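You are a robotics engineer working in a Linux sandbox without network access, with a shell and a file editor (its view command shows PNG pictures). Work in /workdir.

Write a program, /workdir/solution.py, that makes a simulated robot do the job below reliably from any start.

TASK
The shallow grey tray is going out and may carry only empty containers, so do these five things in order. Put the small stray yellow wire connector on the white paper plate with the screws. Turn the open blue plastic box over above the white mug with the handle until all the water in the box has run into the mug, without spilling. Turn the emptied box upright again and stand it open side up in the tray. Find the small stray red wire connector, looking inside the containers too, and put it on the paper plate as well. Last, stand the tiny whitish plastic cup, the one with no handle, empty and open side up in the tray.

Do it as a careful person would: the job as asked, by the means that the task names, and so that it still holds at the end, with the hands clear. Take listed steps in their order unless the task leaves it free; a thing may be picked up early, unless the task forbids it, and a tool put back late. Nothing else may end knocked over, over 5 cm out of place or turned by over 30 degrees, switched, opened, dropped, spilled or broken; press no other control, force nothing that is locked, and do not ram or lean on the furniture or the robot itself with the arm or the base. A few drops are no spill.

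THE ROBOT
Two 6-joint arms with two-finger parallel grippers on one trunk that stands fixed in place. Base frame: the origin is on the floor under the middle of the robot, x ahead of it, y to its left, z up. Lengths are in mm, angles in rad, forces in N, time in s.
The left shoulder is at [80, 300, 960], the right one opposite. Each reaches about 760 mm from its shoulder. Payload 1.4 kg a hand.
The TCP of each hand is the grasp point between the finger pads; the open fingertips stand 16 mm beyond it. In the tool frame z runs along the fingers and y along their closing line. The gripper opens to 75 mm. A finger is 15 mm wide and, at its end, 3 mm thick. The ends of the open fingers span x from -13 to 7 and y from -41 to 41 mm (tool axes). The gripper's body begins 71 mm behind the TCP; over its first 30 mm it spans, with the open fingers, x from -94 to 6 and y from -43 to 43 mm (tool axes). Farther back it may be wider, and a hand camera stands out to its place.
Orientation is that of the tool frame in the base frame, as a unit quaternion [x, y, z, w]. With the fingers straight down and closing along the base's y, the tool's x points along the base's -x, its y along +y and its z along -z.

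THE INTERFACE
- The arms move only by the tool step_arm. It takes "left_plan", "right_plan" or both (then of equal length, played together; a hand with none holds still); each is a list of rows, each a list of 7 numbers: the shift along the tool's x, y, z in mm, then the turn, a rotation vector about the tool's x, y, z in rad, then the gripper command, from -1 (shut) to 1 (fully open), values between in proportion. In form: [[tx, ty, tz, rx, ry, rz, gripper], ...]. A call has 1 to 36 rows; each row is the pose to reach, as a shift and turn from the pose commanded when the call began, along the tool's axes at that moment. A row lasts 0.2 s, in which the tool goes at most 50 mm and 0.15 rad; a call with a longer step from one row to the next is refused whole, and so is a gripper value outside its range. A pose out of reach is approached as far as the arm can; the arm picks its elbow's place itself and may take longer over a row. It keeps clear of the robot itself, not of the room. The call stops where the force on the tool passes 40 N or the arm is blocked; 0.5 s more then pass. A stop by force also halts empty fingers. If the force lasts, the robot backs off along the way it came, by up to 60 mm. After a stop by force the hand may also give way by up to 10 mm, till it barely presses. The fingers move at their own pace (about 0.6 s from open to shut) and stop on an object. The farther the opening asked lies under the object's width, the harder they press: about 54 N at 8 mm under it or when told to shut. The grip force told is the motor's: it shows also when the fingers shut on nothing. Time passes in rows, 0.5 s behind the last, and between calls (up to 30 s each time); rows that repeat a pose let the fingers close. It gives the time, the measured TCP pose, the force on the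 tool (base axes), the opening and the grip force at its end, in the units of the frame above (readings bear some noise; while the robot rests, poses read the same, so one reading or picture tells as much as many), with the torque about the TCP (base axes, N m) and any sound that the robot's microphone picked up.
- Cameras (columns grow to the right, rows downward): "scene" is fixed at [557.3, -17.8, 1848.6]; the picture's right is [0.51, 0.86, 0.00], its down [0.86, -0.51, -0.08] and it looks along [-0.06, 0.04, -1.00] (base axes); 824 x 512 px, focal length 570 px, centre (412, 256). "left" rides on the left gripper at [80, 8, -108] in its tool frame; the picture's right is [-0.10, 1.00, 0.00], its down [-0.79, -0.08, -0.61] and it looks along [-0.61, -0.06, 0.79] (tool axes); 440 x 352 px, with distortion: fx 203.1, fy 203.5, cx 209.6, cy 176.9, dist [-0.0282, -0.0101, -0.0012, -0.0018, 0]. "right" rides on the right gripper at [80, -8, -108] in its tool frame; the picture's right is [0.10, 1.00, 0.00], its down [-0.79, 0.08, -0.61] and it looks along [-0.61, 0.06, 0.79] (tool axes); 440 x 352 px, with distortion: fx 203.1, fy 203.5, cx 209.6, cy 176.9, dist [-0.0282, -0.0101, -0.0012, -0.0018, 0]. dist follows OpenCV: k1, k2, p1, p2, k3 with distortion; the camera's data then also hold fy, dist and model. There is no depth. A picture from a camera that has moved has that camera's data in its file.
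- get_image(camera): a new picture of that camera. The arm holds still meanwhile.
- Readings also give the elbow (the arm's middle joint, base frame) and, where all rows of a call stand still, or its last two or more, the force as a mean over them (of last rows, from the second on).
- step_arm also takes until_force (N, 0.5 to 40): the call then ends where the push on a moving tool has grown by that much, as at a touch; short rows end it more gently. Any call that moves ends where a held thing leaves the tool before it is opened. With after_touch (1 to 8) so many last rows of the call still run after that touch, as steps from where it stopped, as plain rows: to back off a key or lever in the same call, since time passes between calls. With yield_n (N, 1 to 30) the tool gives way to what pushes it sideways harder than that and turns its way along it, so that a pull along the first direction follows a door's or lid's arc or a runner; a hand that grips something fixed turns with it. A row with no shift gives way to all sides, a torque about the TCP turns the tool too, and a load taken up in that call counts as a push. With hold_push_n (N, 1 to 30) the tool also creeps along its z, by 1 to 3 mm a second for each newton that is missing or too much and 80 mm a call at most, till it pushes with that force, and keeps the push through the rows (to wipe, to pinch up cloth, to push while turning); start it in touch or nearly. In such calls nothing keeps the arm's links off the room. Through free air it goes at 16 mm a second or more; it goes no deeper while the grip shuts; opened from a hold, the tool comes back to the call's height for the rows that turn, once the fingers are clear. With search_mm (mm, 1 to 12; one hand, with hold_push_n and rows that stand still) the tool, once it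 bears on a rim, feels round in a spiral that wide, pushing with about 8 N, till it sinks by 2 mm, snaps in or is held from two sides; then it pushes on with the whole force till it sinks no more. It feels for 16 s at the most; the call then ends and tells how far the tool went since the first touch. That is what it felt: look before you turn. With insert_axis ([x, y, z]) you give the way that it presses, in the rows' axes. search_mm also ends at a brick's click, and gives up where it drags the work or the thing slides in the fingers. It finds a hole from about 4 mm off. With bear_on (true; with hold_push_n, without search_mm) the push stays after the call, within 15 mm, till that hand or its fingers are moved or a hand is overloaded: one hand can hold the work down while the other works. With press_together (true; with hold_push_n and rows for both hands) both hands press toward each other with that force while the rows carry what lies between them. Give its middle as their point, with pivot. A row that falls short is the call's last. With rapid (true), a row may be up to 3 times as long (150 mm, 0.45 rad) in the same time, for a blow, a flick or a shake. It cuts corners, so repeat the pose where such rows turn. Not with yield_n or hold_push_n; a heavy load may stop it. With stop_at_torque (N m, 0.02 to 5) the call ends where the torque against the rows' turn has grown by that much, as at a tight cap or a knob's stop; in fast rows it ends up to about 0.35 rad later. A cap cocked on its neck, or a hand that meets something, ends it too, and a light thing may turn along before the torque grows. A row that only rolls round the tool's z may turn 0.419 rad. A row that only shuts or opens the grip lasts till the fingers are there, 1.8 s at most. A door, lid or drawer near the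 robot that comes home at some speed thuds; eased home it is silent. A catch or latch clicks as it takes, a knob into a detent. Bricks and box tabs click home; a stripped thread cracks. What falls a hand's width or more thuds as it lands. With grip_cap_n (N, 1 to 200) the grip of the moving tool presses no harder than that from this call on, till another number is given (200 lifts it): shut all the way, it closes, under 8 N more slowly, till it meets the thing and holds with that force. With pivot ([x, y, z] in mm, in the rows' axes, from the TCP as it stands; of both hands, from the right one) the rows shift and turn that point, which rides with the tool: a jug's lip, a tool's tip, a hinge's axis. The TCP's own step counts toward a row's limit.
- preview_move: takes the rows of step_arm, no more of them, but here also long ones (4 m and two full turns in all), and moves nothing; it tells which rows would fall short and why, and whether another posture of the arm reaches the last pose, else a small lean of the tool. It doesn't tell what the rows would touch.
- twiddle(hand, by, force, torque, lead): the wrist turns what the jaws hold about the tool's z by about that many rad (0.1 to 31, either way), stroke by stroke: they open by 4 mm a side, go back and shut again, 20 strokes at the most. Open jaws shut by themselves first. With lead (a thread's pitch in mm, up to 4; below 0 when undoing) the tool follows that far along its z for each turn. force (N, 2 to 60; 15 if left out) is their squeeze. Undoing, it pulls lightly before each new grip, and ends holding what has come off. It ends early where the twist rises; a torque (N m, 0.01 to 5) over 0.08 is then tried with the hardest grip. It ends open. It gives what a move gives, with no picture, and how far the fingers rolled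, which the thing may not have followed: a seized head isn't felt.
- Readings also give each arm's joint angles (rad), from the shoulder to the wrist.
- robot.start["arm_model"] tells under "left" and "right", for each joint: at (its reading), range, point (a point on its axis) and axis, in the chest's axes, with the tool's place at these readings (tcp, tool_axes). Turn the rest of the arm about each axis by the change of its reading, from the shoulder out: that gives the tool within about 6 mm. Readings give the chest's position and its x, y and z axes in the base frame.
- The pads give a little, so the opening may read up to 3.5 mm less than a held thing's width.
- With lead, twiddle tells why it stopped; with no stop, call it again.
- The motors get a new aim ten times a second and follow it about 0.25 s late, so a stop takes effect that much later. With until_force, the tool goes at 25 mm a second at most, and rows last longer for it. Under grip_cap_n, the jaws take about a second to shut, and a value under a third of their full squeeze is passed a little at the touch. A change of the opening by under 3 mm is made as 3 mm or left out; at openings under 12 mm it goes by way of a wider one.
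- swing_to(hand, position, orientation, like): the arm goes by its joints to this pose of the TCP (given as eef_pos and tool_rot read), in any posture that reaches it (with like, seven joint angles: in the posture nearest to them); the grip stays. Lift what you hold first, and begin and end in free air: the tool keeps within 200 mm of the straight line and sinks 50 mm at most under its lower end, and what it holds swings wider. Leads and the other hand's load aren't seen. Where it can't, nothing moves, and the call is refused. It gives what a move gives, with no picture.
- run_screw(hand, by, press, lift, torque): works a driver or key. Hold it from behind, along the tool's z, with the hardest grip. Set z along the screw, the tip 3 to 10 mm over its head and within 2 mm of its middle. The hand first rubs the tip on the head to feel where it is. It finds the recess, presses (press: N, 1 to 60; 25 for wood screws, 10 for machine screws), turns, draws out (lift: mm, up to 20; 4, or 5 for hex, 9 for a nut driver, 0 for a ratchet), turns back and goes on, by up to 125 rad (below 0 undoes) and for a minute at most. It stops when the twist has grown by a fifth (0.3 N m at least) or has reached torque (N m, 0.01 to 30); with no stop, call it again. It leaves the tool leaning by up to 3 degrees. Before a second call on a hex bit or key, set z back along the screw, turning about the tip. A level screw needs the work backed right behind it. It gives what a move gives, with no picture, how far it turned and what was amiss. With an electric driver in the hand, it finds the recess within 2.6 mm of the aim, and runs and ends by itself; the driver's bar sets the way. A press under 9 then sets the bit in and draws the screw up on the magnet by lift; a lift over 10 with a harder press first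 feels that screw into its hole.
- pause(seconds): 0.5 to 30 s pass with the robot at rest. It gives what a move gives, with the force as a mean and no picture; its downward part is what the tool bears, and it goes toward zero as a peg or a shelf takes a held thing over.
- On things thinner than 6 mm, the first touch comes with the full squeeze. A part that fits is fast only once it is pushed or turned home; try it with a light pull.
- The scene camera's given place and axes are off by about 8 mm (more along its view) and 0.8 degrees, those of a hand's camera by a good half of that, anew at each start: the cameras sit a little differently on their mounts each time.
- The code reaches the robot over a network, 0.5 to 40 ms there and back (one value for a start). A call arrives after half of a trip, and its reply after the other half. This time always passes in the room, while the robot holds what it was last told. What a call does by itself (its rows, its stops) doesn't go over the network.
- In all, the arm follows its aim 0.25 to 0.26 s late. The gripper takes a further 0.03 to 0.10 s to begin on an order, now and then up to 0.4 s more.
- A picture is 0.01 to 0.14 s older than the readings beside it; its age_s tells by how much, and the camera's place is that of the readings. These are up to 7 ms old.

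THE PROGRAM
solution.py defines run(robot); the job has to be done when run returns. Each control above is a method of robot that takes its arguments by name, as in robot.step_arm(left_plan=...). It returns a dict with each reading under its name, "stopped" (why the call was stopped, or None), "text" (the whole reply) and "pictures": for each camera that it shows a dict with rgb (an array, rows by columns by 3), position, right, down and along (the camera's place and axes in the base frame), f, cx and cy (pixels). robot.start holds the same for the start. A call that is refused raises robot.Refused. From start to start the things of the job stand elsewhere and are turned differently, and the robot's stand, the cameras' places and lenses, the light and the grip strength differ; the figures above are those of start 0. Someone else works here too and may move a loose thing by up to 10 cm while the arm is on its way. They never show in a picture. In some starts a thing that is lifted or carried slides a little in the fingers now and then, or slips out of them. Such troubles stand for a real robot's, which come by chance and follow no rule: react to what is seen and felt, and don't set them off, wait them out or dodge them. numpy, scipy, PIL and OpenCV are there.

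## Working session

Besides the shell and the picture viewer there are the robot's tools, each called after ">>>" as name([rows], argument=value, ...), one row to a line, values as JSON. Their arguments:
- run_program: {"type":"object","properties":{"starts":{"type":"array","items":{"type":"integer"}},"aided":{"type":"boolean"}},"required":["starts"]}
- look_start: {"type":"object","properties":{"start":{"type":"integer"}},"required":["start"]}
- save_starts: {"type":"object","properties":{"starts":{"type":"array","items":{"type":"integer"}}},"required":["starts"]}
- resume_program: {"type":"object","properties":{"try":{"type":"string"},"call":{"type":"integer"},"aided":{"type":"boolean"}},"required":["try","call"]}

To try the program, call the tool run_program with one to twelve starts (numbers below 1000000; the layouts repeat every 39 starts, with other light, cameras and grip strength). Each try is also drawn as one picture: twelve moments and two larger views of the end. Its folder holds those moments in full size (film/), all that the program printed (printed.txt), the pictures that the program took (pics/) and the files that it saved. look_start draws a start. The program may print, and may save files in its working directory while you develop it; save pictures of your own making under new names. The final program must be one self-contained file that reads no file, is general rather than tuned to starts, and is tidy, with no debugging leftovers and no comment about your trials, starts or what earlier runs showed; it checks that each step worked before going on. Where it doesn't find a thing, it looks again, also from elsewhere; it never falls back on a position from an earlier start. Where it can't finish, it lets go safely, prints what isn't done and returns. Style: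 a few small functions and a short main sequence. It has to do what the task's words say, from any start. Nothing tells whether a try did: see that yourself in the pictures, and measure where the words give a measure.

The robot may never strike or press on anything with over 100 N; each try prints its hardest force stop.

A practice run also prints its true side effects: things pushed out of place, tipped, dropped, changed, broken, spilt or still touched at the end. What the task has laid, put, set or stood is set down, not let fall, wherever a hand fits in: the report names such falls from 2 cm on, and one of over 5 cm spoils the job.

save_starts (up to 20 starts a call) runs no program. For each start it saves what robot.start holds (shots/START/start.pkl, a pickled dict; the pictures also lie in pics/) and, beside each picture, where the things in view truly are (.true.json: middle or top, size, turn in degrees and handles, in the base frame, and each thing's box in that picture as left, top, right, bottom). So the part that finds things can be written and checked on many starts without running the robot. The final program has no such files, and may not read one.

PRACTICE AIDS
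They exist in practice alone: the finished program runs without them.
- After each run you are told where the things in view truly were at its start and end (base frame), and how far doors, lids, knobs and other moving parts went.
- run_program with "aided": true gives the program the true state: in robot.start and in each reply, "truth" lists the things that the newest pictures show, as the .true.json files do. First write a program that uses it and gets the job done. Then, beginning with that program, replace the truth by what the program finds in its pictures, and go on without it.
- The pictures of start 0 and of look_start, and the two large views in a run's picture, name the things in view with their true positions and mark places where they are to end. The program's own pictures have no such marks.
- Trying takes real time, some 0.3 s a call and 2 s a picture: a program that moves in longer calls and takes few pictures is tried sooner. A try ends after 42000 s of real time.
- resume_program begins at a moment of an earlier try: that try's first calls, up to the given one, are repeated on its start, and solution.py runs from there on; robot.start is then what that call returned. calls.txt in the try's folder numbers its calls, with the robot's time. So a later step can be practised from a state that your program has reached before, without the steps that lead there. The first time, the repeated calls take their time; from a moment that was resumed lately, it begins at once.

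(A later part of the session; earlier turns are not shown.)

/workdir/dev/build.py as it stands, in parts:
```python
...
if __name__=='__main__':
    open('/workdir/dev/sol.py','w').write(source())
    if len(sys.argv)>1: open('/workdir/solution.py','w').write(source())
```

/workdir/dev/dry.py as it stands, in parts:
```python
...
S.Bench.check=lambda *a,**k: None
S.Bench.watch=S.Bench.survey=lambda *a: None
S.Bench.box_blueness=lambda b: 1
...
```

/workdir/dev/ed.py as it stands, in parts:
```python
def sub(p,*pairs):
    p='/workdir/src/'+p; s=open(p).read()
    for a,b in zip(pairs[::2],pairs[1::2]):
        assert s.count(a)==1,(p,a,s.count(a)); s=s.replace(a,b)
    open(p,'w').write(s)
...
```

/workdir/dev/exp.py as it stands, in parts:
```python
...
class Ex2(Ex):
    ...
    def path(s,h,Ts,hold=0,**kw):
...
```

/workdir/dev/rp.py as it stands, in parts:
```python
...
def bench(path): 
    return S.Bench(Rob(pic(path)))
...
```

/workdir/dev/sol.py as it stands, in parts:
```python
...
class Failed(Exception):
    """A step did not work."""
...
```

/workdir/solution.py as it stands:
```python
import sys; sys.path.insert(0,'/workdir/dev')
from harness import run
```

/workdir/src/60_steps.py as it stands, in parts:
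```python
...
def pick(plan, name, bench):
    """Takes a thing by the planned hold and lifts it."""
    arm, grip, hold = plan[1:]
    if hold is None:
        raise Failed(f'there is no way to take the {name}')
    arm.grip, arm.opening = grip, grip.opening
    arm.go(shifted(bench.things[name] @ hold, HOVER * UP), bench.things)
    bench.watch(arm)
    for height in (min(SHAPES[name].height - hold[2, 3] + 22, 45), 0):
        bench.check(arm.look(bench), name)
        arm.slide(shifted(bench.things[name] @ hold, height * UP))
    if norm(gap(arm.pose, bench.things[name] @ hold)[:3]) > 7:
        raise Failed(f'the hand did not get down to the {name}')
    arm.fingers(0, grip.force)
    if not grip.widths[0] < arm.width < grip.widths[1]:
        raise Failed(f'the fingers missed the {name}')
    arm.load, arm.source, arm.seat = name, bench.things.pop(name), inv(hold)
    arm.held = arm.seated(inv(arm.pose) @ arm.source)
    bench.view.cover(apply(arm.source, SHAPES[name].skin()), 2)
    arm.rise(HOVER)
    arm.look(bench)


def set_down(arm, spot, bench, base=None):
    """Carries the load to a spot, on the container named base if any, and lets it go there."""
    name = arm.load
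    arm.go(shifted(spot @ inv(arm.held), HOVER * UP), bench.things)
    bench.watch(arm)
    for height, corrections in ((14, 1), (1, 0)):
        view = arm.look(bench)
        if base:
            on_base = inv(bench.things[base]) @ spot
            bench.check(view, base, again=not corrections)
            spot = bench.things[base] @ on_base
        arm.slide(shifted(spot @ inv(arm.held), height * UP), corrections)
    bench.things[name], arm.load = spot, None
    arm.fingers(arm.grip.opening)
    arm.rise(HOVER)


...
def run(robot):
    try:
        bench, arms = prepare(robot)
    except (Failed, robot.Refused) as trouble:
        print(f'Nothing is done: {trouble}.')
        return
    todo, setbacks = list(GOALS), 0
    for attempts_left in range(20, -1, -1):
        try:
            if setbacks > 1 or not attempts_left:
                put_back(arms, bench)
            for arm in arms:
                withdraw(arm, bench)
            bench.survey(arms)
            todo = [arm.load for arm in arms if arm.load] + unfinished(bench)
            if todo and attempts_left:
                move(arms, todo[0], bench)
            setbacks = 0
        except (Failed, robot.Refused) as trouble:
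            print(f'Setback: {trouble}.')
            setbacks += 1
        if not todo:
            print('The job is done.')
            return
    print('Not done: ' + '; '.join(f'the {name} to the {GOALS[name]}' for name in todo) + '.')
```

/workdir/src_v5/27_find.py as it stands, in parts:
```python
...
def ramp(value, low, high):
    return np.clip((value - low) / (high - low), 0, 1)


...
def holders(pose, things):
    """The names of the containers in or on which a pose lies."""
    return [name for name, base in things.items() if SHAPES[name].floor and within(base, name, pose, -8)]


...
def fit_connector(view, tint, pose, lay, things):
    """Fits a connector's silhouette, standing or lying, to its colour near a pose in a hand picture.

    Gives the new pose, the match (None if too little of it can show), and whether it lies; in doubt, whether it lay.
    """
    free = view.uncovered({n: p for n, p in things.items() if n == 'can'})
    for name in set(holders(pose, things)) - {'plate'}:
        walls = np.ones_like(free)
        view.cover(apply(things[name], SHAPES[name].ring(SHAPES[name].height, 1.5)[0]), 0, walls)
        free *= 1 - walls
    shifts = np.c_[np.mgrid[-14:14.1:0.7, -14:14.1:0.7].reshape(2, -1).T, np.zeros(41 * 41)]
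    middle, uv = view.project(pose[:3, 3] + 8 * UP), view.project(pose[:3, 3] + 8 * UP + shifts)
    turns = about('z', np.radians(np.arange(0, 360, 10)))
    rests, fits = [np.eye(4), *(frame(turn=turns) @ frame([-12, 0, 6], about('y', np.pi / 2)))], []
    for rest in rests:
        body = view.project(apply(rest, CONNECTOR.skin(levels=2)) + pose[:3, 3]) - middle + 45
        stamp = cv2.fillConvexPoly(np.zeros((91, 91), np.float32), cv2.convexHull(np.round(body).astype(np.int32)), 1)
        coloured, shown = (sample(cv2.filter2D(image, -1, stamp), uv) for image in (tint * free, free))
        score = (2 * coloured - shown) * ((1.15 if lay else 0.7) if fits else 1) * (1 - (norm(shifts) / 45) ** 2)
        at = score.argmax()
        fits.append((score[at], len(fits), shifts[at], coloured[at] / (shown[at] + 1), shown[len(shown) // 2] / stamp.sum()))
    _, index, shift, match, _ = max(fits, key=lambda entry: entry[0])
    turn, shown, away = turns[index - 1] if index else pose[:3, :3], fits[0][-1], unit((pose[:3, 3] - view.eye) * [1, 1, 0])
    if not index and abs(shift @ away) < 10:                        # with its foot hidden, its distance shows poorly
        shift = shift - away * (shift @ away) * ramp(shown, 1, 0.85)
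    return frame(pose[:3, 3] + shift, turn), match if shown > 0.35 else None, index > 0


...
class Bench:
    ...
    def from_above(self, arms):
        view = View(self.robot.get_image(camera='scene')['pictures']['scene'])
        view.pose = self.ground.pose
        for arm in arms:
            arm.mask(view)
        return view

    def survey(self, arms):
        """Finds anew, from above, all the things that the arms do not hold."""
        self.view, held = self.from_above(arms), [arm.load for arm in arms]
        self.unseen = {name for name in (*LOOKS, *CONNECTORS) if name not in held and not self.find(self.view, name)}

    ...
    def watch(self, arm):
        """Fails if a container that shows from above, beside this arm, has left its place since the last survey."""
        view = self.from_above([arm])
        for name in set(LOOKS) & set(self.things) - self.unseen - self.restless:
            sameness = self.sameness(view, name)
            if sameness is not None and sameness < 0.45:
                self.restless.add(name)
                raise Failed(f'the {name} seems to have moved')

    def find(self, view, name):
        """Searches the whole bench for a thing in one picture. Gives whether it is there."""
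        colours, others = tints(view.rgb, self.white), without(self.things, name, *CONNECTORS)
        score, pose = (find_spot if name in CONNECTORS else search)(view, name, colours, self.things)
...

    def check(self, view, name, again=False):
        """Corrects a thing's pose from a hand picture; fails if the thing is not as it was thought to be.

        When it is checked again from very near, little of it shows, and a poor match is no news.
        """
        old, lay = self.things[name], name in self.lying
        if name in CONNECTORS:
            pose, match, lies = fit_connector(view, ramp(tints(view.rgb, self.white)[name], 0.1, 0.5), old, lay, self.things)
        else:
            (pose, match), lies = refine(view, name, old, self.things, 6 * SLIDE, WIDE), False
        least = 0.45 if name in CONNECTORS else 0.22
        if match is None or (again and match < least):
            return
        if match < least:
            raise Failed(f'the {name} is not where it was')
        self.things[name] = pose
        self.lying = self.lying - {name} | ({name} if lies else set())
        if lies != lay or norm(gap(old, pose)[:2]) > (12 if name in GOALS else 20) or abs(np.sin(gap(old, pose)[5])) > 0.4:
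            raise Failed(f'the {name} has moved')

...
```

View /workdir/out/a.png

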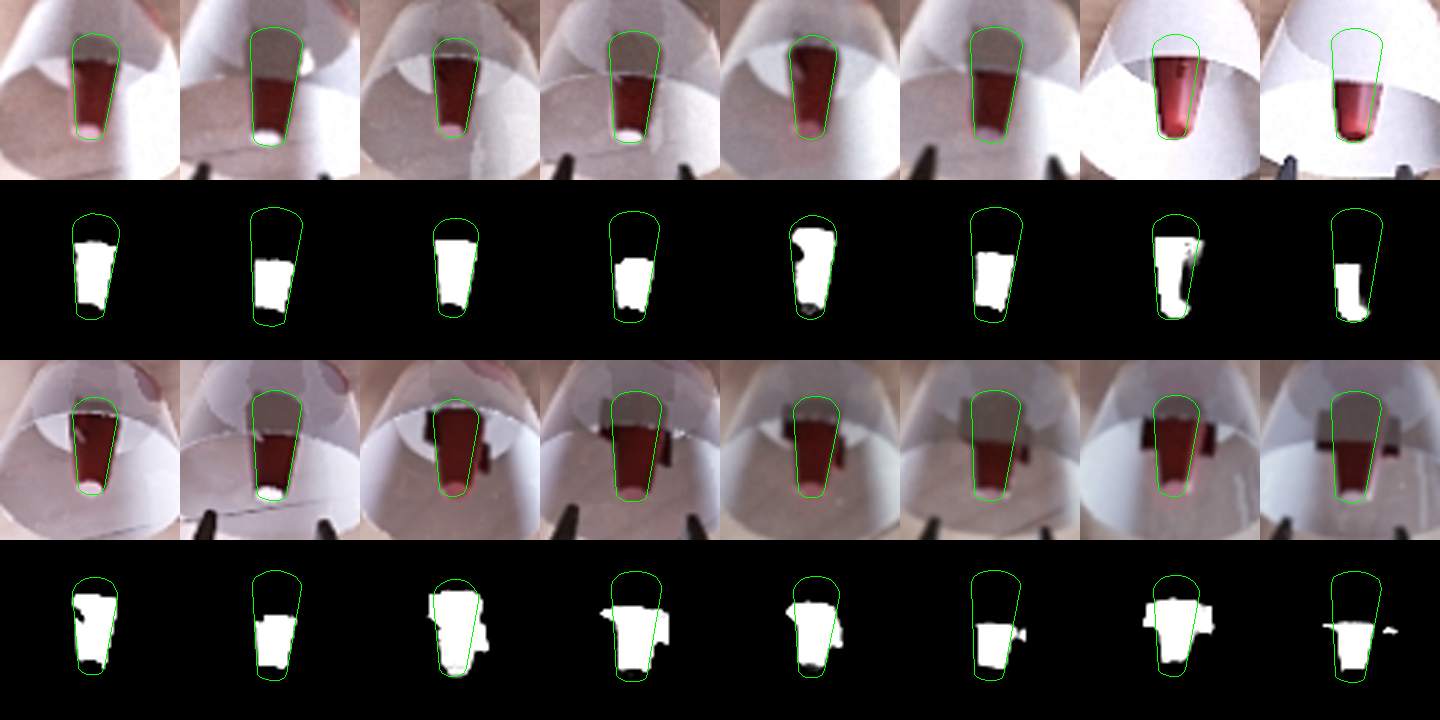

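```bash
cd /workdir/dev; cat > /tmp/e4.py <<'EOF'
import sys; sys.path.insert(0,'/workdir/dev')
from ed import *
sub('27_find.py',
"""    if not index and abs(shift @ away) < 10:                        # with its foot hidden, its distance shows poorly
        shift = shift - away * (shift @ away) * ramp(shown, 1, 0.85)
""","""    if not index and (shown < 0.95 or 'cup' in holders(pose, things)) and -13 < shift @ away < 8:
        shift = shift - away * (shift @ away)                       # with its foot hidden, glare on its top makes it seem nearer
""",
'''        """Fails if a container that shows from above, beside this arm, has left its place since the last survey."""
        view = self.from_above([arm])
''','''        """Gives the containers that show from above, beside this arm, as the last survey saw them; fails if one has left."""
        view, still = self.from_above([arm]), set()
''',
"""            if sameness is not None and sameness < 0.45:
                self.restless.add(name)
                raise Failed(f'the {name} seems to have moved')
""","""            if sameness is not None and sameness < 0.45:
                self.restless.add(name)
                raise Failed(f'the {name} seems to have moved')
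            if sameness is not None and sameness > 0.8:
                still.add(name)
        return still
""",
"    def check(self, view, name, again=False):","    def check(self, view, name, confirmed=False):",
"        When it is checked again from very near, little of it shows, and a poor match is no news.",
"        Once another picture has confirmed its place, a poor match is no news.",
"(again and match < least)","(confirmed and match < least)")
sub('60_steps.py',
"""    bench.watch(arm)
    for height, corrections in ((14, 1), (1, 0)):
""","""    still = bench.watch(arm)
    for height, corrections in ((14, 1), (1, 0)):
""",
"bench.check(view, base, again=not corrections)","bench.check(view, base, confirmed=base in still or not corrections)",
"if setbacks > 1 or not attempts_left","if setbacks > 2 or not attempts_left")
EOF
python3 /tmp/e4.py; sed -i 's/^S.Bench.watch=S.Bench.survey=lambda \*a: None/S.Bench.watch=S.Bench.survey=lambda *a: set()/' dry.py; rm -f MODE; python3 build.py x; awk 'length>130' ../solution.py; python3 dry.py 0 1 34 | cut -c1-200; cp ../solution.py ../out/solution_v6.py; cp -r ../src ../src_v6; grep -n "open(\|sys\.\|import" ../solution.py
```

```text
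 0 | y R 1.3 l-36 s0.45 | b L 2.7 l-50 s0.90 P 1.3 s0.13 e55 j5 67 t115 | r R 2.2 l-28 s0.68 | c R 0.7 l6 s0.21 7s
 1 | y R 1.2 l-36 s0.29 | bW L 1.8 l-35 s0.50 | b L 3.8 l-50 s0.85 P 2.3 s0.07 e48 j5 69 t115 | r R 2.5 l-28 s0.17 | c R 0.7 l6 s0.21 7s
34 | y R 0.4 l-24 s0.45 | b L 3.9 l-40 s0.18 P 3.2 s0.19 e63 j5 69 t105 | r R 1.4 l-32 s0.37 | c R 1.2 l0 s0.43 8s
8:import copy
9:from collections import namedtuple
11:import cv2
12:import numpy as np
13:from scipy.optimize import least_squares
14:from scipy.spatial.transform import Rotation
```

>>> run_program(starts=[7035,7037,7038,7039,7040,7042,7043,7044,7045,7046,7048,7049])

```text
start 7035: the program ran to its end; ended at 249 s after 127 calls; force stops 0; side effects: none; picture: runs/032_start7035/film.png
truly, at the start (base frame, mm): wire connector middle [460.0, 7.0, 764.0], turned 135.0 degrees; paper plate middle [645.0, -157.0, 757.0], turned 135.0 degrees; single outlet box middle [529.0, 160.0, 782.0], turned 50.0 degrees; mug middle [606.0, 73.0, 795.0], turned -127.0 degrees; fixings tray middle [460.0, 7.0, 767.0], turned 135.0 degrees; wire connector middle [334.0, -196.0, 764.0], turned 135.0 degrees; small cup middle [334.0, -196.0, 763.0], turned 135.0 degrees; drink can middle [428.0, -199.0, 808.0], turned 150.0 degrees; cleated plank top middle [487.0, -254.0, 719.0], turned 135.0 degrees; wooden stake middle [535.0, -396.0, 755.0], turned 141.0 degrees; wooden stake middle [440.0, -478.0, 755.0], turned 138.0 degrees; work glove middle [191.0, -235.0, 754.0]; wood screw middle [594.0, -180.0, 756.0], turned 135.0 degrees; wood screw middle [639.0, -199.0, 756.0], turned 150.0 degrees; wood screw middle [614.0, -152.0, 756.0], turned 125.0 degrees; wood screw middle [659.0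, -171.0, 756.0], turned 140.0 degrees
truly, at the end (base frame, mm): wire connector middle [596.0, -157.0, 765.0], turned 90.0 degrees; paper plate middle [645.0, -157.0, 757.0], turned 135.0 degrees; single outlet box middle [422.0, 41.0, 786.0], turned 135.0 degrees; mug middle [606.0, 73.0, 795.0], turned -127.0 degrees; fixings tray middle [459.0, 7.0, 767.0], turned 135.0 degrees; wire connector middle [634.0, -220.0, 765.0], turned 75.0 degrees; small cup middle [465.0, -26.0, 767.0], turned -75.0 degrees; wooden stake middle [440.0, -478.0, 755.0], turned 138.0 degrees; cleated plank top middle [487.0, -254.0, 719.0], turned 135.0 degrees
The job is done.

start 7037: the program ran to its end; ended at 241 s after 123 calls; force stops 0; side effects: none; picture: runs/032_start7037/film.png
truly, at the start (base frame, mm): wire connector middle [460.0, 7.0, 764.0], turned 135.0 degrees; paper plate middle [645.0, -157.0, 757.0], turned 135.0 degrees; single outlet box middle [539.0, 265.0, 783.0], turned 21.0 degrees; mug middle [630.0, 102.0, 795.0], turned 56.0 degrees; fixings tray middle [460.0, 7.0, 767.0], turned 135.0 degrees; wire connector middle [334.0, -196.0, 764.0], turned 135.0 degrees; small cup middle [334.0, -196.0, 763.0], turned 135.0 degrees; drink can middle [428.0, -199.0, 808.0], turned 150.0 degrees; cleated plank top middle [487.0, -254.0, 719.0], turned 135.0 degrees; wooden stake middle [535.0, -396.0, 755.0], turned 141.0 degrees; wooden stake middle [440.0, -478.0, 755.0], turned 138.0 degrees; work glove middle [191.0, -235.0, 754.0]; wood screw middle [594.0, -180.0, 756.0], turned 135.0 degrees; wood screw middle [614.0, -152.0, 756.0], turned 125.0 degrees; wood screw middle [639.0, -199.0, 756.0], turned 150.0 degrees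; wood screw middle [659.0, -171.0, 756.0], turned 140.0 degrees
truly, at the end (base frame, mm): wire connector middle [587.0, -147.0, 765.0], turned -180.0 degrees; paper plate middle [645.0, -157.0, 757.0], turned 135.0 degrees; single outlet box middle [429.0, 33.0, 786.0], turned 133.0 degrees; mug middle [630.0, 102.0, 795.0], turned 56.0 degrees; fixings tray middle [460.0, 7.0, 767.0], turned 135.0 degrees; wire connector middle [632.0, -217.0, 765.0], turned 45.0 degrees; small cup middle [497.0, -33.0, 767.0], turned 166.0 degrees; wooden stake middle [440.0, -478.0, 755.0], turned 138.0 degrees
The job is done.

start 7038: the program ran to its end; ended at 258 s after 131 calls; force stops 0; side effects: none; picture: runs/032_start7038/film.png
truly, at the start (base frame, mm): wire connector middle [424.0, 42.0, 764.0], turned 135.0 degrees; paper plate middle [610.0, -122.0, 757.0], turned 135.0 degrees; single outlet box middle [514.0, 194.0, 782.0], turned 44.0 degrees; mug middle [600.0, 93.0, 795.0], turned -45.0 degrees; fixings tray middle [424.0, 42.0, 767.0], turned 135.0 degrees; wire connector middle [299.0, -161.0, 764.0], turned 135.0 degrees; small cup middle [299.0, -161.0, 763.0], turned 135.0 degrees; drink can middle [393.0, -164.0, 808.0], turned 150.0 degrees; wooden stake middle [499.0, -360.0, 755.0], turned 141.0 degrees; cleated plank top middle [451.0, -218.0, 719.0], turned 135.0 degrees; wooden stake middle [405.0, -443.0, 755.0], turned 138.0 degrees; wood screw middle [559.0, -144.0, 756.0], turned 135.0 degrees; wood screw middle [603.0, -163.0, 756.0], turned 150.0 degrees; wood screw middle [579.0, -117.0, 756.0], turned 125.0 degrees; work glove middle [155.0, -199.0, 754.0]; layout sheet middle [660.0, 395.0,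 748.0], its own corners [[831.0, 436.0, 748.0], [664.0, 572.0, 745.0], [488.0, 355.0, 747.0], [656.0, 219.0, 744.0]], 100% lying open
truly, at the end (base frame, mm): wire connector middle [579.0, -77.0, 765.0], turned 135.0 degrees; paper plate middle [610.0, -122.0, 757.0], turned 135.0 degrees; single outlet box middle [393.0, 69.0, 786.0], turned 135.0 degrees; mug middle [600.0, 93.0, 795.0], turned -45.0 degrees; fixings tray middle [424.0, 42.0, 767.0], turned 135.0 degrees; wire connector middle [548.0, -113.0, 765.0], turned 90.0 degrees; small cup middle [445.0, 8.0, 767.0], turned -77.0 degrees; wooden stake middle [405.0, -443.0, 755.0], turned 138.0 degrees; work glove middle [-13.0, -428.0, 754.0]
The job is done.

start 7039: the program ran to its end; ended at 267 s after 137 calls; force stops 0; side effects: none; picture: runs/032_start7039/film.png
truly, at the start (base frame, mm): wire connector middle [424.0, -28.0, 764.0], turned 135.0 degrees; paper plate middle [610.0, -192.0, 757.0], turned 135.0 degrees; single outlet box middle [515.0, 206.0, 782.0], turned -41.0 degrees; mug middle [584.0, 71.0, 795.0], turned -83.0 degrees; fixings tray middle [424.0, -28.0, 767.0], turned 135.0 degrees; wire connector middle [299.0, -232.0, 764.0], turned 135.0 degrees; small cup middle [299.0, -232.0, 763.0], turned 135.0 degrees; drink can middle [393.0, -235.0, 808.0], turned 150.0 degrees; cleated plank top middle [451.0, -289.0, 719.0], turned 135.0 degrees; work glove middle [155.0, -270.0, 754.0]; wooden stake middle [499.0, -431.0, 755.0], turned 141.0 degrees; wooden stake middle [405.0, -514.0, 755.0], turned 138.0 degrees; wood screw middle [559.0, -215.0, 756.0], turned 135.0 degrees; layout sheet middle [660.0, 325.0, 748.0], its own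 corners [[831.0, 365.0, 748.0], [664.0, 501.0, 745.0], [488.0, 284.0, 748.0], [656.0, 148.0, 744.0]], 100% lying open; wood screw middle [579.0, -187.0, 756.0], turned 125.0 degrees; wood screw middle [603.0, -234.0, 756.0], turned 150.0 degrees
truly, at the end (base frame, mm): wire connector middle [617.0, -147.0, 765.0], turned -180.0 degrees; paper plate middle [610.0, -192.0, 757.0], turned 135.0 degrees; single outlet box middle [387.0, 11.0, 786.0], turned -45.0 degrees; mug middle [597.0, 84.0, 795.0], turned -92.0 degrees; fixings tray middle [424.0, -28.0, 767.0], turned 135.0 degrees; wire connector middle [571.0, -142.0, 765.0], turned 29.0 degrees; small cup middle [455.0, -39.0, 767.0], turned -75.0 degrees; wooden stake middle [405.0, -514.0, 755.0], turned 138.0 degrees; cleated plank top middle [451.0, -289.0, 719.0], turned 135.0 degrees; wooden stake middle [499.0, -431.0, 755.0], turned 141.0 degrees
Setback: the mug seems to have moved.
The job is done.

start 7040: the program ran to its end; ended at 236 s after 124 calls; force stops 0; side effects: none; picture: runs/032_start7040/film.png
truly, at the start (base frame, mm): wire connector middle [460.0, 78.0, 764.0], turned 135.0 degrees; paper plate middle [645.0, -86.0, 757.0], turned 135.0 degrees; single outlet box middle [561.0, 351.0, 783.0], turned 121.0 degrees; mug middle [613.0, 200.0, 795.0], turned 50.0 degrees; fixings tray middle [460.0, 78.0, 767.0], turned 135.0 degrees; wire connector middle [334.0, -126.0, 764.0], turned 135.0 degrees; small cup middle [334.0, -126.0, 763.0], turned 135.0 degrees; wooden stake middle [440.0, -408.0, 755.0], turned 138.0 degrees; cleated plank top middle [487.0, -183.0, 719.0], turned 135.0 degrees; wooden stake middle [535.0, -325.0, 755.0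], turned 141.0 degrees; drink can middle [428.0, -128.0, 808.0], turned 150.0 degrees; work glove middle [191.0, -164.0, 754.0]; wood screw middle [594.0, -109.0, 756.0], turned 135.0 degrees; wood screw middle [639.0, -128.0, 756.0], turned 150.0 degrees; wood screw middle [614.0, -81.0, 756.0], turned 125.0 degrees; layout sheet middle [695.0, 431.0, 748.0], its own corners [[867.0, 471.0, 748.0], [699.0, 607.0, 745.0], [523.0, 390.0, 747.0], [691.0, 254.0, 744.0]], 100% lying open
truly, at the end (base frame, mm): wire connector middle [584.0, -76.0, 765.0], turned 120.0 degrees; paper plate middle [645.0, -86.0, 757.0], turned 135.0 degrees; single outlet box middle [428.0, 105.0, 786.0], turned 135.0 degrees; mug middle [613.0, 200.0, 795.0], turned 50.0 degrees; fixings tray middle [460.0, 78.0, 767.0], turned 135.0 degrees; wire connector middle [627.0, -148.0, 765.0], turned 91.0 degrees; small cup middle [480.0, 27.0, 767.0], turned 170.0 degrees; wooden stake middle [440.0, -408.0, 755.0], turned 138.0 degrees
The job is done.

start 7042: the program ran to its end; ended at 259 s after 131 calls; force stops 0; side effects: none; picture: runs/032_start7042/film.png
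truly, at the start (base frame, mm): wire connector middle [424.0, 42.0, 764.0], turned 135.0 degrees; paper plate middle [610.0, -122.0, 757.0], turned 135.0 degrees; single outlet box middle [468.0, 218.0, 782.0], turned 82.0 degrees; mug middle [576.0, 130.0, 795.0], turned 73.0 degrees; fixings tray middle [424.0, 42.0, 767.0], turned 135.0 degrees; wire connector middle [299.0, -161.0, 764.0], turned 135.0 degrees; small cup middle [299.0, -161.0, 763.0], turned 135.0 degrees; drink can middle [393.0, -164.0, 808.0], turned 150.0 degrees; wooden stake middle [499.0, -360.0, 755.0], turned 141.0 degrees; cleated plank top middle [451.0, -218.0, 719.0], turned 135.0 degrees; wooden stake middle [405.0, -443.0, 755.0], turned 138.0 degrees; wood screw middle [559.0, -144.0, 756.0], turned 135.0 degrees; wood screw middle [603.0, -163.0, 756.0], turned 150.0 degrees; wood screw middle [579.0, -117.0, 756.0], turned 125.0 degrees; work glove middle [155.0, -199.0, 754.0]; wood screw middle [624.0, -136.0, 756.0], turned 140.0 degrees
truly, at the end (base frame, mm): wire connector middle [593.0, -67.0, 765.0], turned 136.0 degrees; paper plate middle [610.0, -122.0, 757.0], turned 135.0 degrees; single outlet box middle [386.0, 75.0, 786.0], turned 134.0 degrees; mug middle [576.0, 130.0, 795.0], turned 73.0 degrees; fixings tray middle [424.0, 42.0, 767.0], turned 135.0 degrees; wire connector middle [603.0, -181.0, 765.0], turned 75.0 degrees; small cup middle [448.0, 8.0, 767.0], turned -76.0 degrees; wooden stake middle [405.0, -443.0, 755.0], turned 138.0 degrees
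The job is done.

start 7043: the program ran to its end; ended at 255 s after 128 calls; force stops 0; side effects: none; picture: runs/032_start7043/film.png
truly, at the start (base frame, mm): wire connector middle [424.0, 42.0, 764.0], turned 135.0 degrees; paper plate middle [610.0, -122.0, 757.0], turned 135.0 degrees; single outlet box middle [534.0, 292.0, 783.0], turned 30.0 degrees; mug middle [601.0, 146.0, 795.0], turned -39.0 degrees; fixings tray middle [424.0, 42.0, 767.0], turned 135.0 degrees; wire connector middle [299.0, -161.0, 764.0], turned 135.0 degrees; small cup middle [299.0, -161.0, 763.0], turned 135.0 degrees; drink can middle [393.0, -164.0, 808.0], turned 150.0 degrees; wooden stake middle [499.0, -360.0, 755.0], turned 141.0 degrees; cleated plank top middle [451.0, -218.0, 719.0], turned 135.0 degrees; wooden stake middle [405.0, -443.0, 755.0], turned 138.0 degrees; wood screw middle [559.0, -144.0, 756.0], turned 135.0 degrees; wood screw middle [603.0, -163.0, 756.0], turned 150.0 degrees; wood screw middle [579.0, -117.0, 756.0], turned 125.0 degrees; work glove middle [155.0, -199.0, 754.0]; wood screw middle [624.0, -136.0, 756.0], turned 140.0 degrees
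truly, at the end (base frame, mm): wire connector middle [605.0, -82.0, 765.0], turned 166.0 degrees; paper plate middle [610.0, -122.0, 757.0], turned 135.0 degrees; single outlet box middle [387.0, 74.0, 786.0], turned 134.0 degrees; mug middle [601.0, 146.0, 795.0], turned -39.0 degrees; fixings tray middle [424.0, 42.0, 767.0], turned 135.0 degrees; wire connector middle [550.0, -113.0, 765.0], turned 89.0 degrees; small cup middle [450.0, 3.0, 767.0], turned 136.0 degrees; wooden stake middle [405.0, -443.0, 755.0], turned 138.0 degrees; cleated plank top middle [451.0, -218.0, 719.0], turned 135.0 degrees; work glove middle [-13.0, -428.0, 754.0]; wooden stake middle [499.0, -360.0, 755.0], turned 141.0 degrees
The job is done.

start 7044: the program ran to its end; ended at 265 s after 130 calls; force stops 0; side effects: none; picture: runs/032_start7044/film.png
truly, at the start (base frame, mm): wire connector middle [460.0, 78.0, 764.0], turned 135.0 degrees; paper plate middle [645.0, -86.0, 757.0], turned 135.0 degrees; single outlet box middle [585.0, 281.0, 782.0], turned 144.0 degrees; mug middle [635.0, 129.0, 795.0], turned -45.0 degrees; fixings tray middle [460.0, 78.0, 767.0], turned 135.0 degrees; wire connector middle [334.0, -126.0, 764.0], turned 135.0 degrees; small cup middle [334.0, -126.0, 763.0], turned 135.0 degrees; wooden stake middle [440.0, -408.0, 755.0], turned 138.0 degrees; cleated plank top middle [487.0, -183.0, 719.0], turned 135.0 degrees; wooden stake middle [535.0, -325.0, 755.0], turned 141.0 degrees; drink can middle [428.0, -128.0, 808.0], turned 150.0 degrees; work glove middle [191.0, -164.0, 754.0]; wood screw middle [594.0, -109.0, 756.0], turned 135.0 degrees; wood screw middle [639.0, -128.0, 756.0], turned 150.0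 degrees; wood screw middle [614.0, -81.0, 756.0], turned 125.0 degrees; wood screw middle [659.0, -100.0, 756.0], turned 140.0 degrees
truly, at the end (base frame, mm): wire connector middle [593.0, -92.0, 765.0], turned 120.0 degrees; paper plate middle [645.0, -86.0, 757.0], turned 135.0 degrees; single outlet box middle [421.0, 113.0, 786.0], turned 134.0 degrees; mug middle [635.0, 129.0, 795.0], turned -45.0 degrees; fixings tray middle [460.0, 78.0, 767.0], turned 135.0 degrees; wire connector middle [633.0, -147.0, 765.0], turned 42.0 degrees; small cup middle [484.0, 41.0, 767.0], turned 151.0 degrees; wooden stake middle [440.0, -408.0, 755.0], turned 138.0 degrees
Setback: the cup is not where it was.
The job is done.

start 7045: the program ran to its end; ended at 259 s after 124 calls; force stops 0; side effects: none; picture: runs/032_start7045/film.png
truly, at the start (base frame, mm): wire connector middle [389.0, 7.0, 764.0], turned 135.0 degrees; paper plate middle [574.0, -157.0, 757.0], turned 135.0 degrees; single outlet box middle [510.0, 206.0, 782.0], turned 136.0 degrees; mug middle [564.0, 58.0, 795.0], turned -45.0 degrees; fixings tray middle [389.0, 7.0, 767.0], turned 135.0 degrees; wire connector middle [264.0, -196.0, 764.0], turned 135.0 degrees; small cup middle [264.0, -196.0, 763.0], turned 135.0 degrees; drink can middle [357.0, -199.0, 808.0], turned 150.0 degrees; wooden stake middle [464.0, -396.0, 755.0], turned 141.0 degrees; cleated plank top middle [416.0, -254.0, 719.0], turned 135.0 degrees; wooden stake middle [370.0, -478.0, 755.0], turned 138.0 degrees; wood screw middle [523.0, -180.0, 756.0], turned 135.0 degrees; wood screw middle [568.0, -199.0, 756.0], turned 150.0 degrees; wood screw middle [544.0, -152.0,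 756.0], turned 125.0 degrees; wood screw middle [588.0, -171.0, 756.0], turned 140.0 degrees; layout sheet middle [624.0, 360.0, 748.0], its own corners [[796.0, 400.0, 748.0], [628.0, 536.0, 745.0], [453.0, 320.0, 747.0], [620.0, 184.0, 744.0]], 100% lying open
truly, at the end (base frame, mm): wire connector middle [571.0, -113.0, 765.0], turned 136.0 degrees; paper plate middle [574.0, -157.0, 757.0], turned 135.0 degrees; single outlet box middle [359.0, 36.0, 786.0], turned 134.0 degrees; mug middle [564.0, 58.0, 795.0], turned -45.0 degrees; fixings tray middle [389.0, 7.0, 767.0], turned 135.0 degrees; wire connector middle [611.0, -119.0, 765.0], turned 45.0 degrees; small cup middle [412.0, -32.0, 767.0], turned -15.0 degrees; wooden stake middle [370.0, -478.0, 755.0], turned 138.0 degrees; cleated plank top middle [416.0, -254.0, 719.0], turned 135.0 degrees; wooden stake middle [464.0, -396.0, 755.0], turned 141.0 degrees
Setback: the cup seems to have moved.
The job is done.

start 7046: the program ran to its end; ended at 255 s after 133 calls; force stops 0; side effects: none; picture: runs/032_start7046/film.png
truly, at the start (base frame, mm): wire connector middle [424.0, 42.0, 764.0], turned 135.0 degrees; paper plate middle [610.0, -122.0, 757.0], turned 135.0 degrees; single outlet box middle [433.0, 229.0, 782.0], turned 150.0 degrees; mug middle [573.0, 147.0, 795.0], turned -140.0 degrees; fixings tray middle [424.0, 42.0, 767.0], turned 135.0 degrees; wire connector middle [299.0, -161.0, 764.0], turned 135.0 degrees; small cup middle [299.0, -161.0, 763.0], turned 135.0 degrees; drink can middle [393.0, -164.0, 808.0], turned 150.0 degrees; wooden stake middle [499.0, -360.0, 755.0], turned 141.0 degrees; cleated plank top middle [451.0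, -218.0, 719.0], turned 135.0 degrees; wooden stake middle [405.0, -443.0, 755.0], turned 138.0 degrees; wood screw middle [559.0, -144.0, 756.0], turned 135.0 degrees; wood screw middle [603.0, -163.0, 756.0], turned 150.0 degrees; wood screw middle [579.0, -117.0, 756.0], turned 125.0 degrees; work glove middle [155.0, -199.0, 754.0]; wood screw middle [624.0, -136.0, 756.0], turned 140.0 degrees
truly, at the end (base frame, mm): wire connector middle [578.0, -77.0, 765.0], turned 165.0 degrees; paper plate middle [610.0, -122.0, 757.0], turned 135.0 degrees; single outlet box middle [392.0, 71.0, 786.0], turned 134.0 degrees; mug middle [573.0, 147.0, 795.0], turned -140.0 degrees; fixings tray middle [424.0, 42.0, 767.0], turned 135.0 degrees; wire connector middle [563.0, -120.0, 765.0], turned 91.0 degrees; small cup middle [449.0, 6.0, 767.0], turned -76.0 degrees; wooden stake middle [405.0, -443.0, 755.0], turned 138.0 degrees; work glove middle [-13.0, -428.0, 754.0]
The job is done.

start 7048: the program ran to its end; ended at 257 s after 128 calls; force stops 0; side effects: none; picture: runs/032_start7048/film.png
truly, at the start (base frame, mm): wire connector middle [389.0, 7.0, 764.0], turned 135.0 degrees; paper plate middle [574.0, -157.0, 757.0], turned 135.0 degrees; single outlet box middle [491.0, 278.0, 783.0], turned 120.0 degrees; mug middle [554.0, 92.0, 795.0], turned -155.0 degrees; fixings tray middle [389.0, 7.0, 767.0], turned 135.0 degrees; wire connector middle [264.0, -196.0, 764.0], turned 135.0 degrees; small cup middle [264.0, -196.0, 763.0], turned 135.0 degrees; drink can middle [357.0, -199.0, 808.0], turned 150.0 degrees; wooden stake middle [464.0, -396.0, 755.0], turned 141.0 degrees; cleated plank top middle [416.0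, -254.0, 719.0], turned 135.0 degrees; wooden stake middle [370.0, -478.0, 755.0], turned 138.0 degrees; wood screw middle [523.0, -180.0, 756.0], turned 135.0 degrees; wood screw middle [568.0, -199.0, 756.0], turned 150.0 degrees; wood screw middle [544.0, -152.0, 756.0], turned 125.0 degrees; wood screw middle [588.0, -171.0, 756.0], turned 140.0 degrees; layout sheet middle [624.0, 360.0, 748.0], its own corners [[796.0, 400.0, 748.0], [628.0, 536.0, 745.0], [453.0, 320.0, 748.0], [620.0, 184.0, 744.0]], 100% lying open
truly, at the end (base frame, mm): wire connector middle [573.0, -112.0, 765.0], turned -149.0 degrees; paper plate middle [574.0, -157.0, 757.0], turned 135.0 degrees; single outlet box middle [359.0, 35.0, 786.0], turned -29.0 degrees; mug middle [554.0, 92.0, 795.0], turned -155.0 degrees; fixings tray middle [389.0, 7.0, 767.0], turned 135.0 degrees; wire connector middle [525.0, -158.0, 765.0], turned 134.0 degrees; small cup middle [432.0, -21.0, 767.0], turned -180.0 degrees; wooden stake middle [370.0, -478.0, 755.0], turned 138.0 degrees; cleated plank top middle [416.0, -254.0, 719.0], turned 135.0 degrees; wooden stake middle [464.0, -396.0, 755.0], turned 141.0 degrees
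The job is done.

start 7049: the program ran to its end; ended at 256 s after 131 calls; force stops 0; side effects: none; picture: runs/032_start7049/film.png
truly, at the start (base frame, mm): wire connector middle [424.0, 42.0, 764.0], turned 135.0 degrees; paper plate middle [610.0, -122.0, 757.0], turned 135.0 degrees; single outlet box middle [518.0, 310.0, 783.0], turned 157.0 degrees; mug middle [583.0, 144.0, 795.0], turned -115.0 degrees; fixings tray middle [424.0, 42.0, 767.0], turned 135.0 degrees; wire connector middle [299.0, -161.0, 764.0], turned 135.0 degrees; small cup middle [299.0, -161.0, 763.0], turned 135.0 degrees; drink can middle [393.0, -164.0, 808.0], turned 150.0 degrees; wooden stake middle [499.0, -360.0, 755.0], turned 141.0 degrees; cleated plank top middle [451.0, -218.0, 719.0], turned 135.0 degrees; wooden stake middle [405.0, -443.0, 755.0], turned 138.0 degrees; wood screw middle [559.0, -144.0, 756.0], turned 135.0 degrees; wood screw middle [603.0, -163.0, 756.0], turned 150.0 degrees; wood screw middle [579.0, -117.0, 756.0], turned 125.0 degrees; work glove middle [155.0, -199.0, 754.0]; wood screw middle [624.0, -136.0, 756.0], turned 140.0 degrees
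truly, at the end (base frame, mm): wire connector middle [614.0, -78.0, 765.0], turned -164.0 degrees; paper plate middle [610.0, -122.0, 757.0], turned 135.0 degrees; single outlet box middle [392.0, 73.0, 786.0], turned 136.0 degrees; mug middle [583.0, 144.0, 795.0], turned -115.0 degrees; fixings tray middle [424.0, 42.0, 767.0], turned 135.0 degrees; wire connector middle [600.0, -184.0, 765.0], turned 61.0 degrees; small cup middle [446.0, 6.0, 767.0], turned -75.0 degrees; wooden stake middle [405.0, -443.0, 755.0], turned 138.0 degrees; cleated plank top middle [451.0, -218.0, 719.0], turned 135.0 degrees
The job is done.
```

```bash
cd /workdir; ls; wc -l solution.py; cmp solution.py out/solution_v6.py && echo same; ls runs | tail -20; cat runs/032_start7039/printed.txt; ls runs/032_start7039
```

```text
dev
out
pics
runs
shots
solution.py
src
src_v1
src_v2
src_v3
src_v4
src_v5
src_v6
start0
1419 solution.py
same
031_start7026
031_start7027
031_start7028
031_start7029
031_start7030
031_start7032
031_start7033
031_start7053
032_start7035
032_start7037
032_start7038
032_start7039
032_start7040
032_start7042
032_start7043
032_start7044
032_start7045
032_start7046
032_start7048
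032_start7049
Setback: the mug seems to have moved.
The job is done.
calls.txt
film
film.png
pics
printed.txt
solution.py
```

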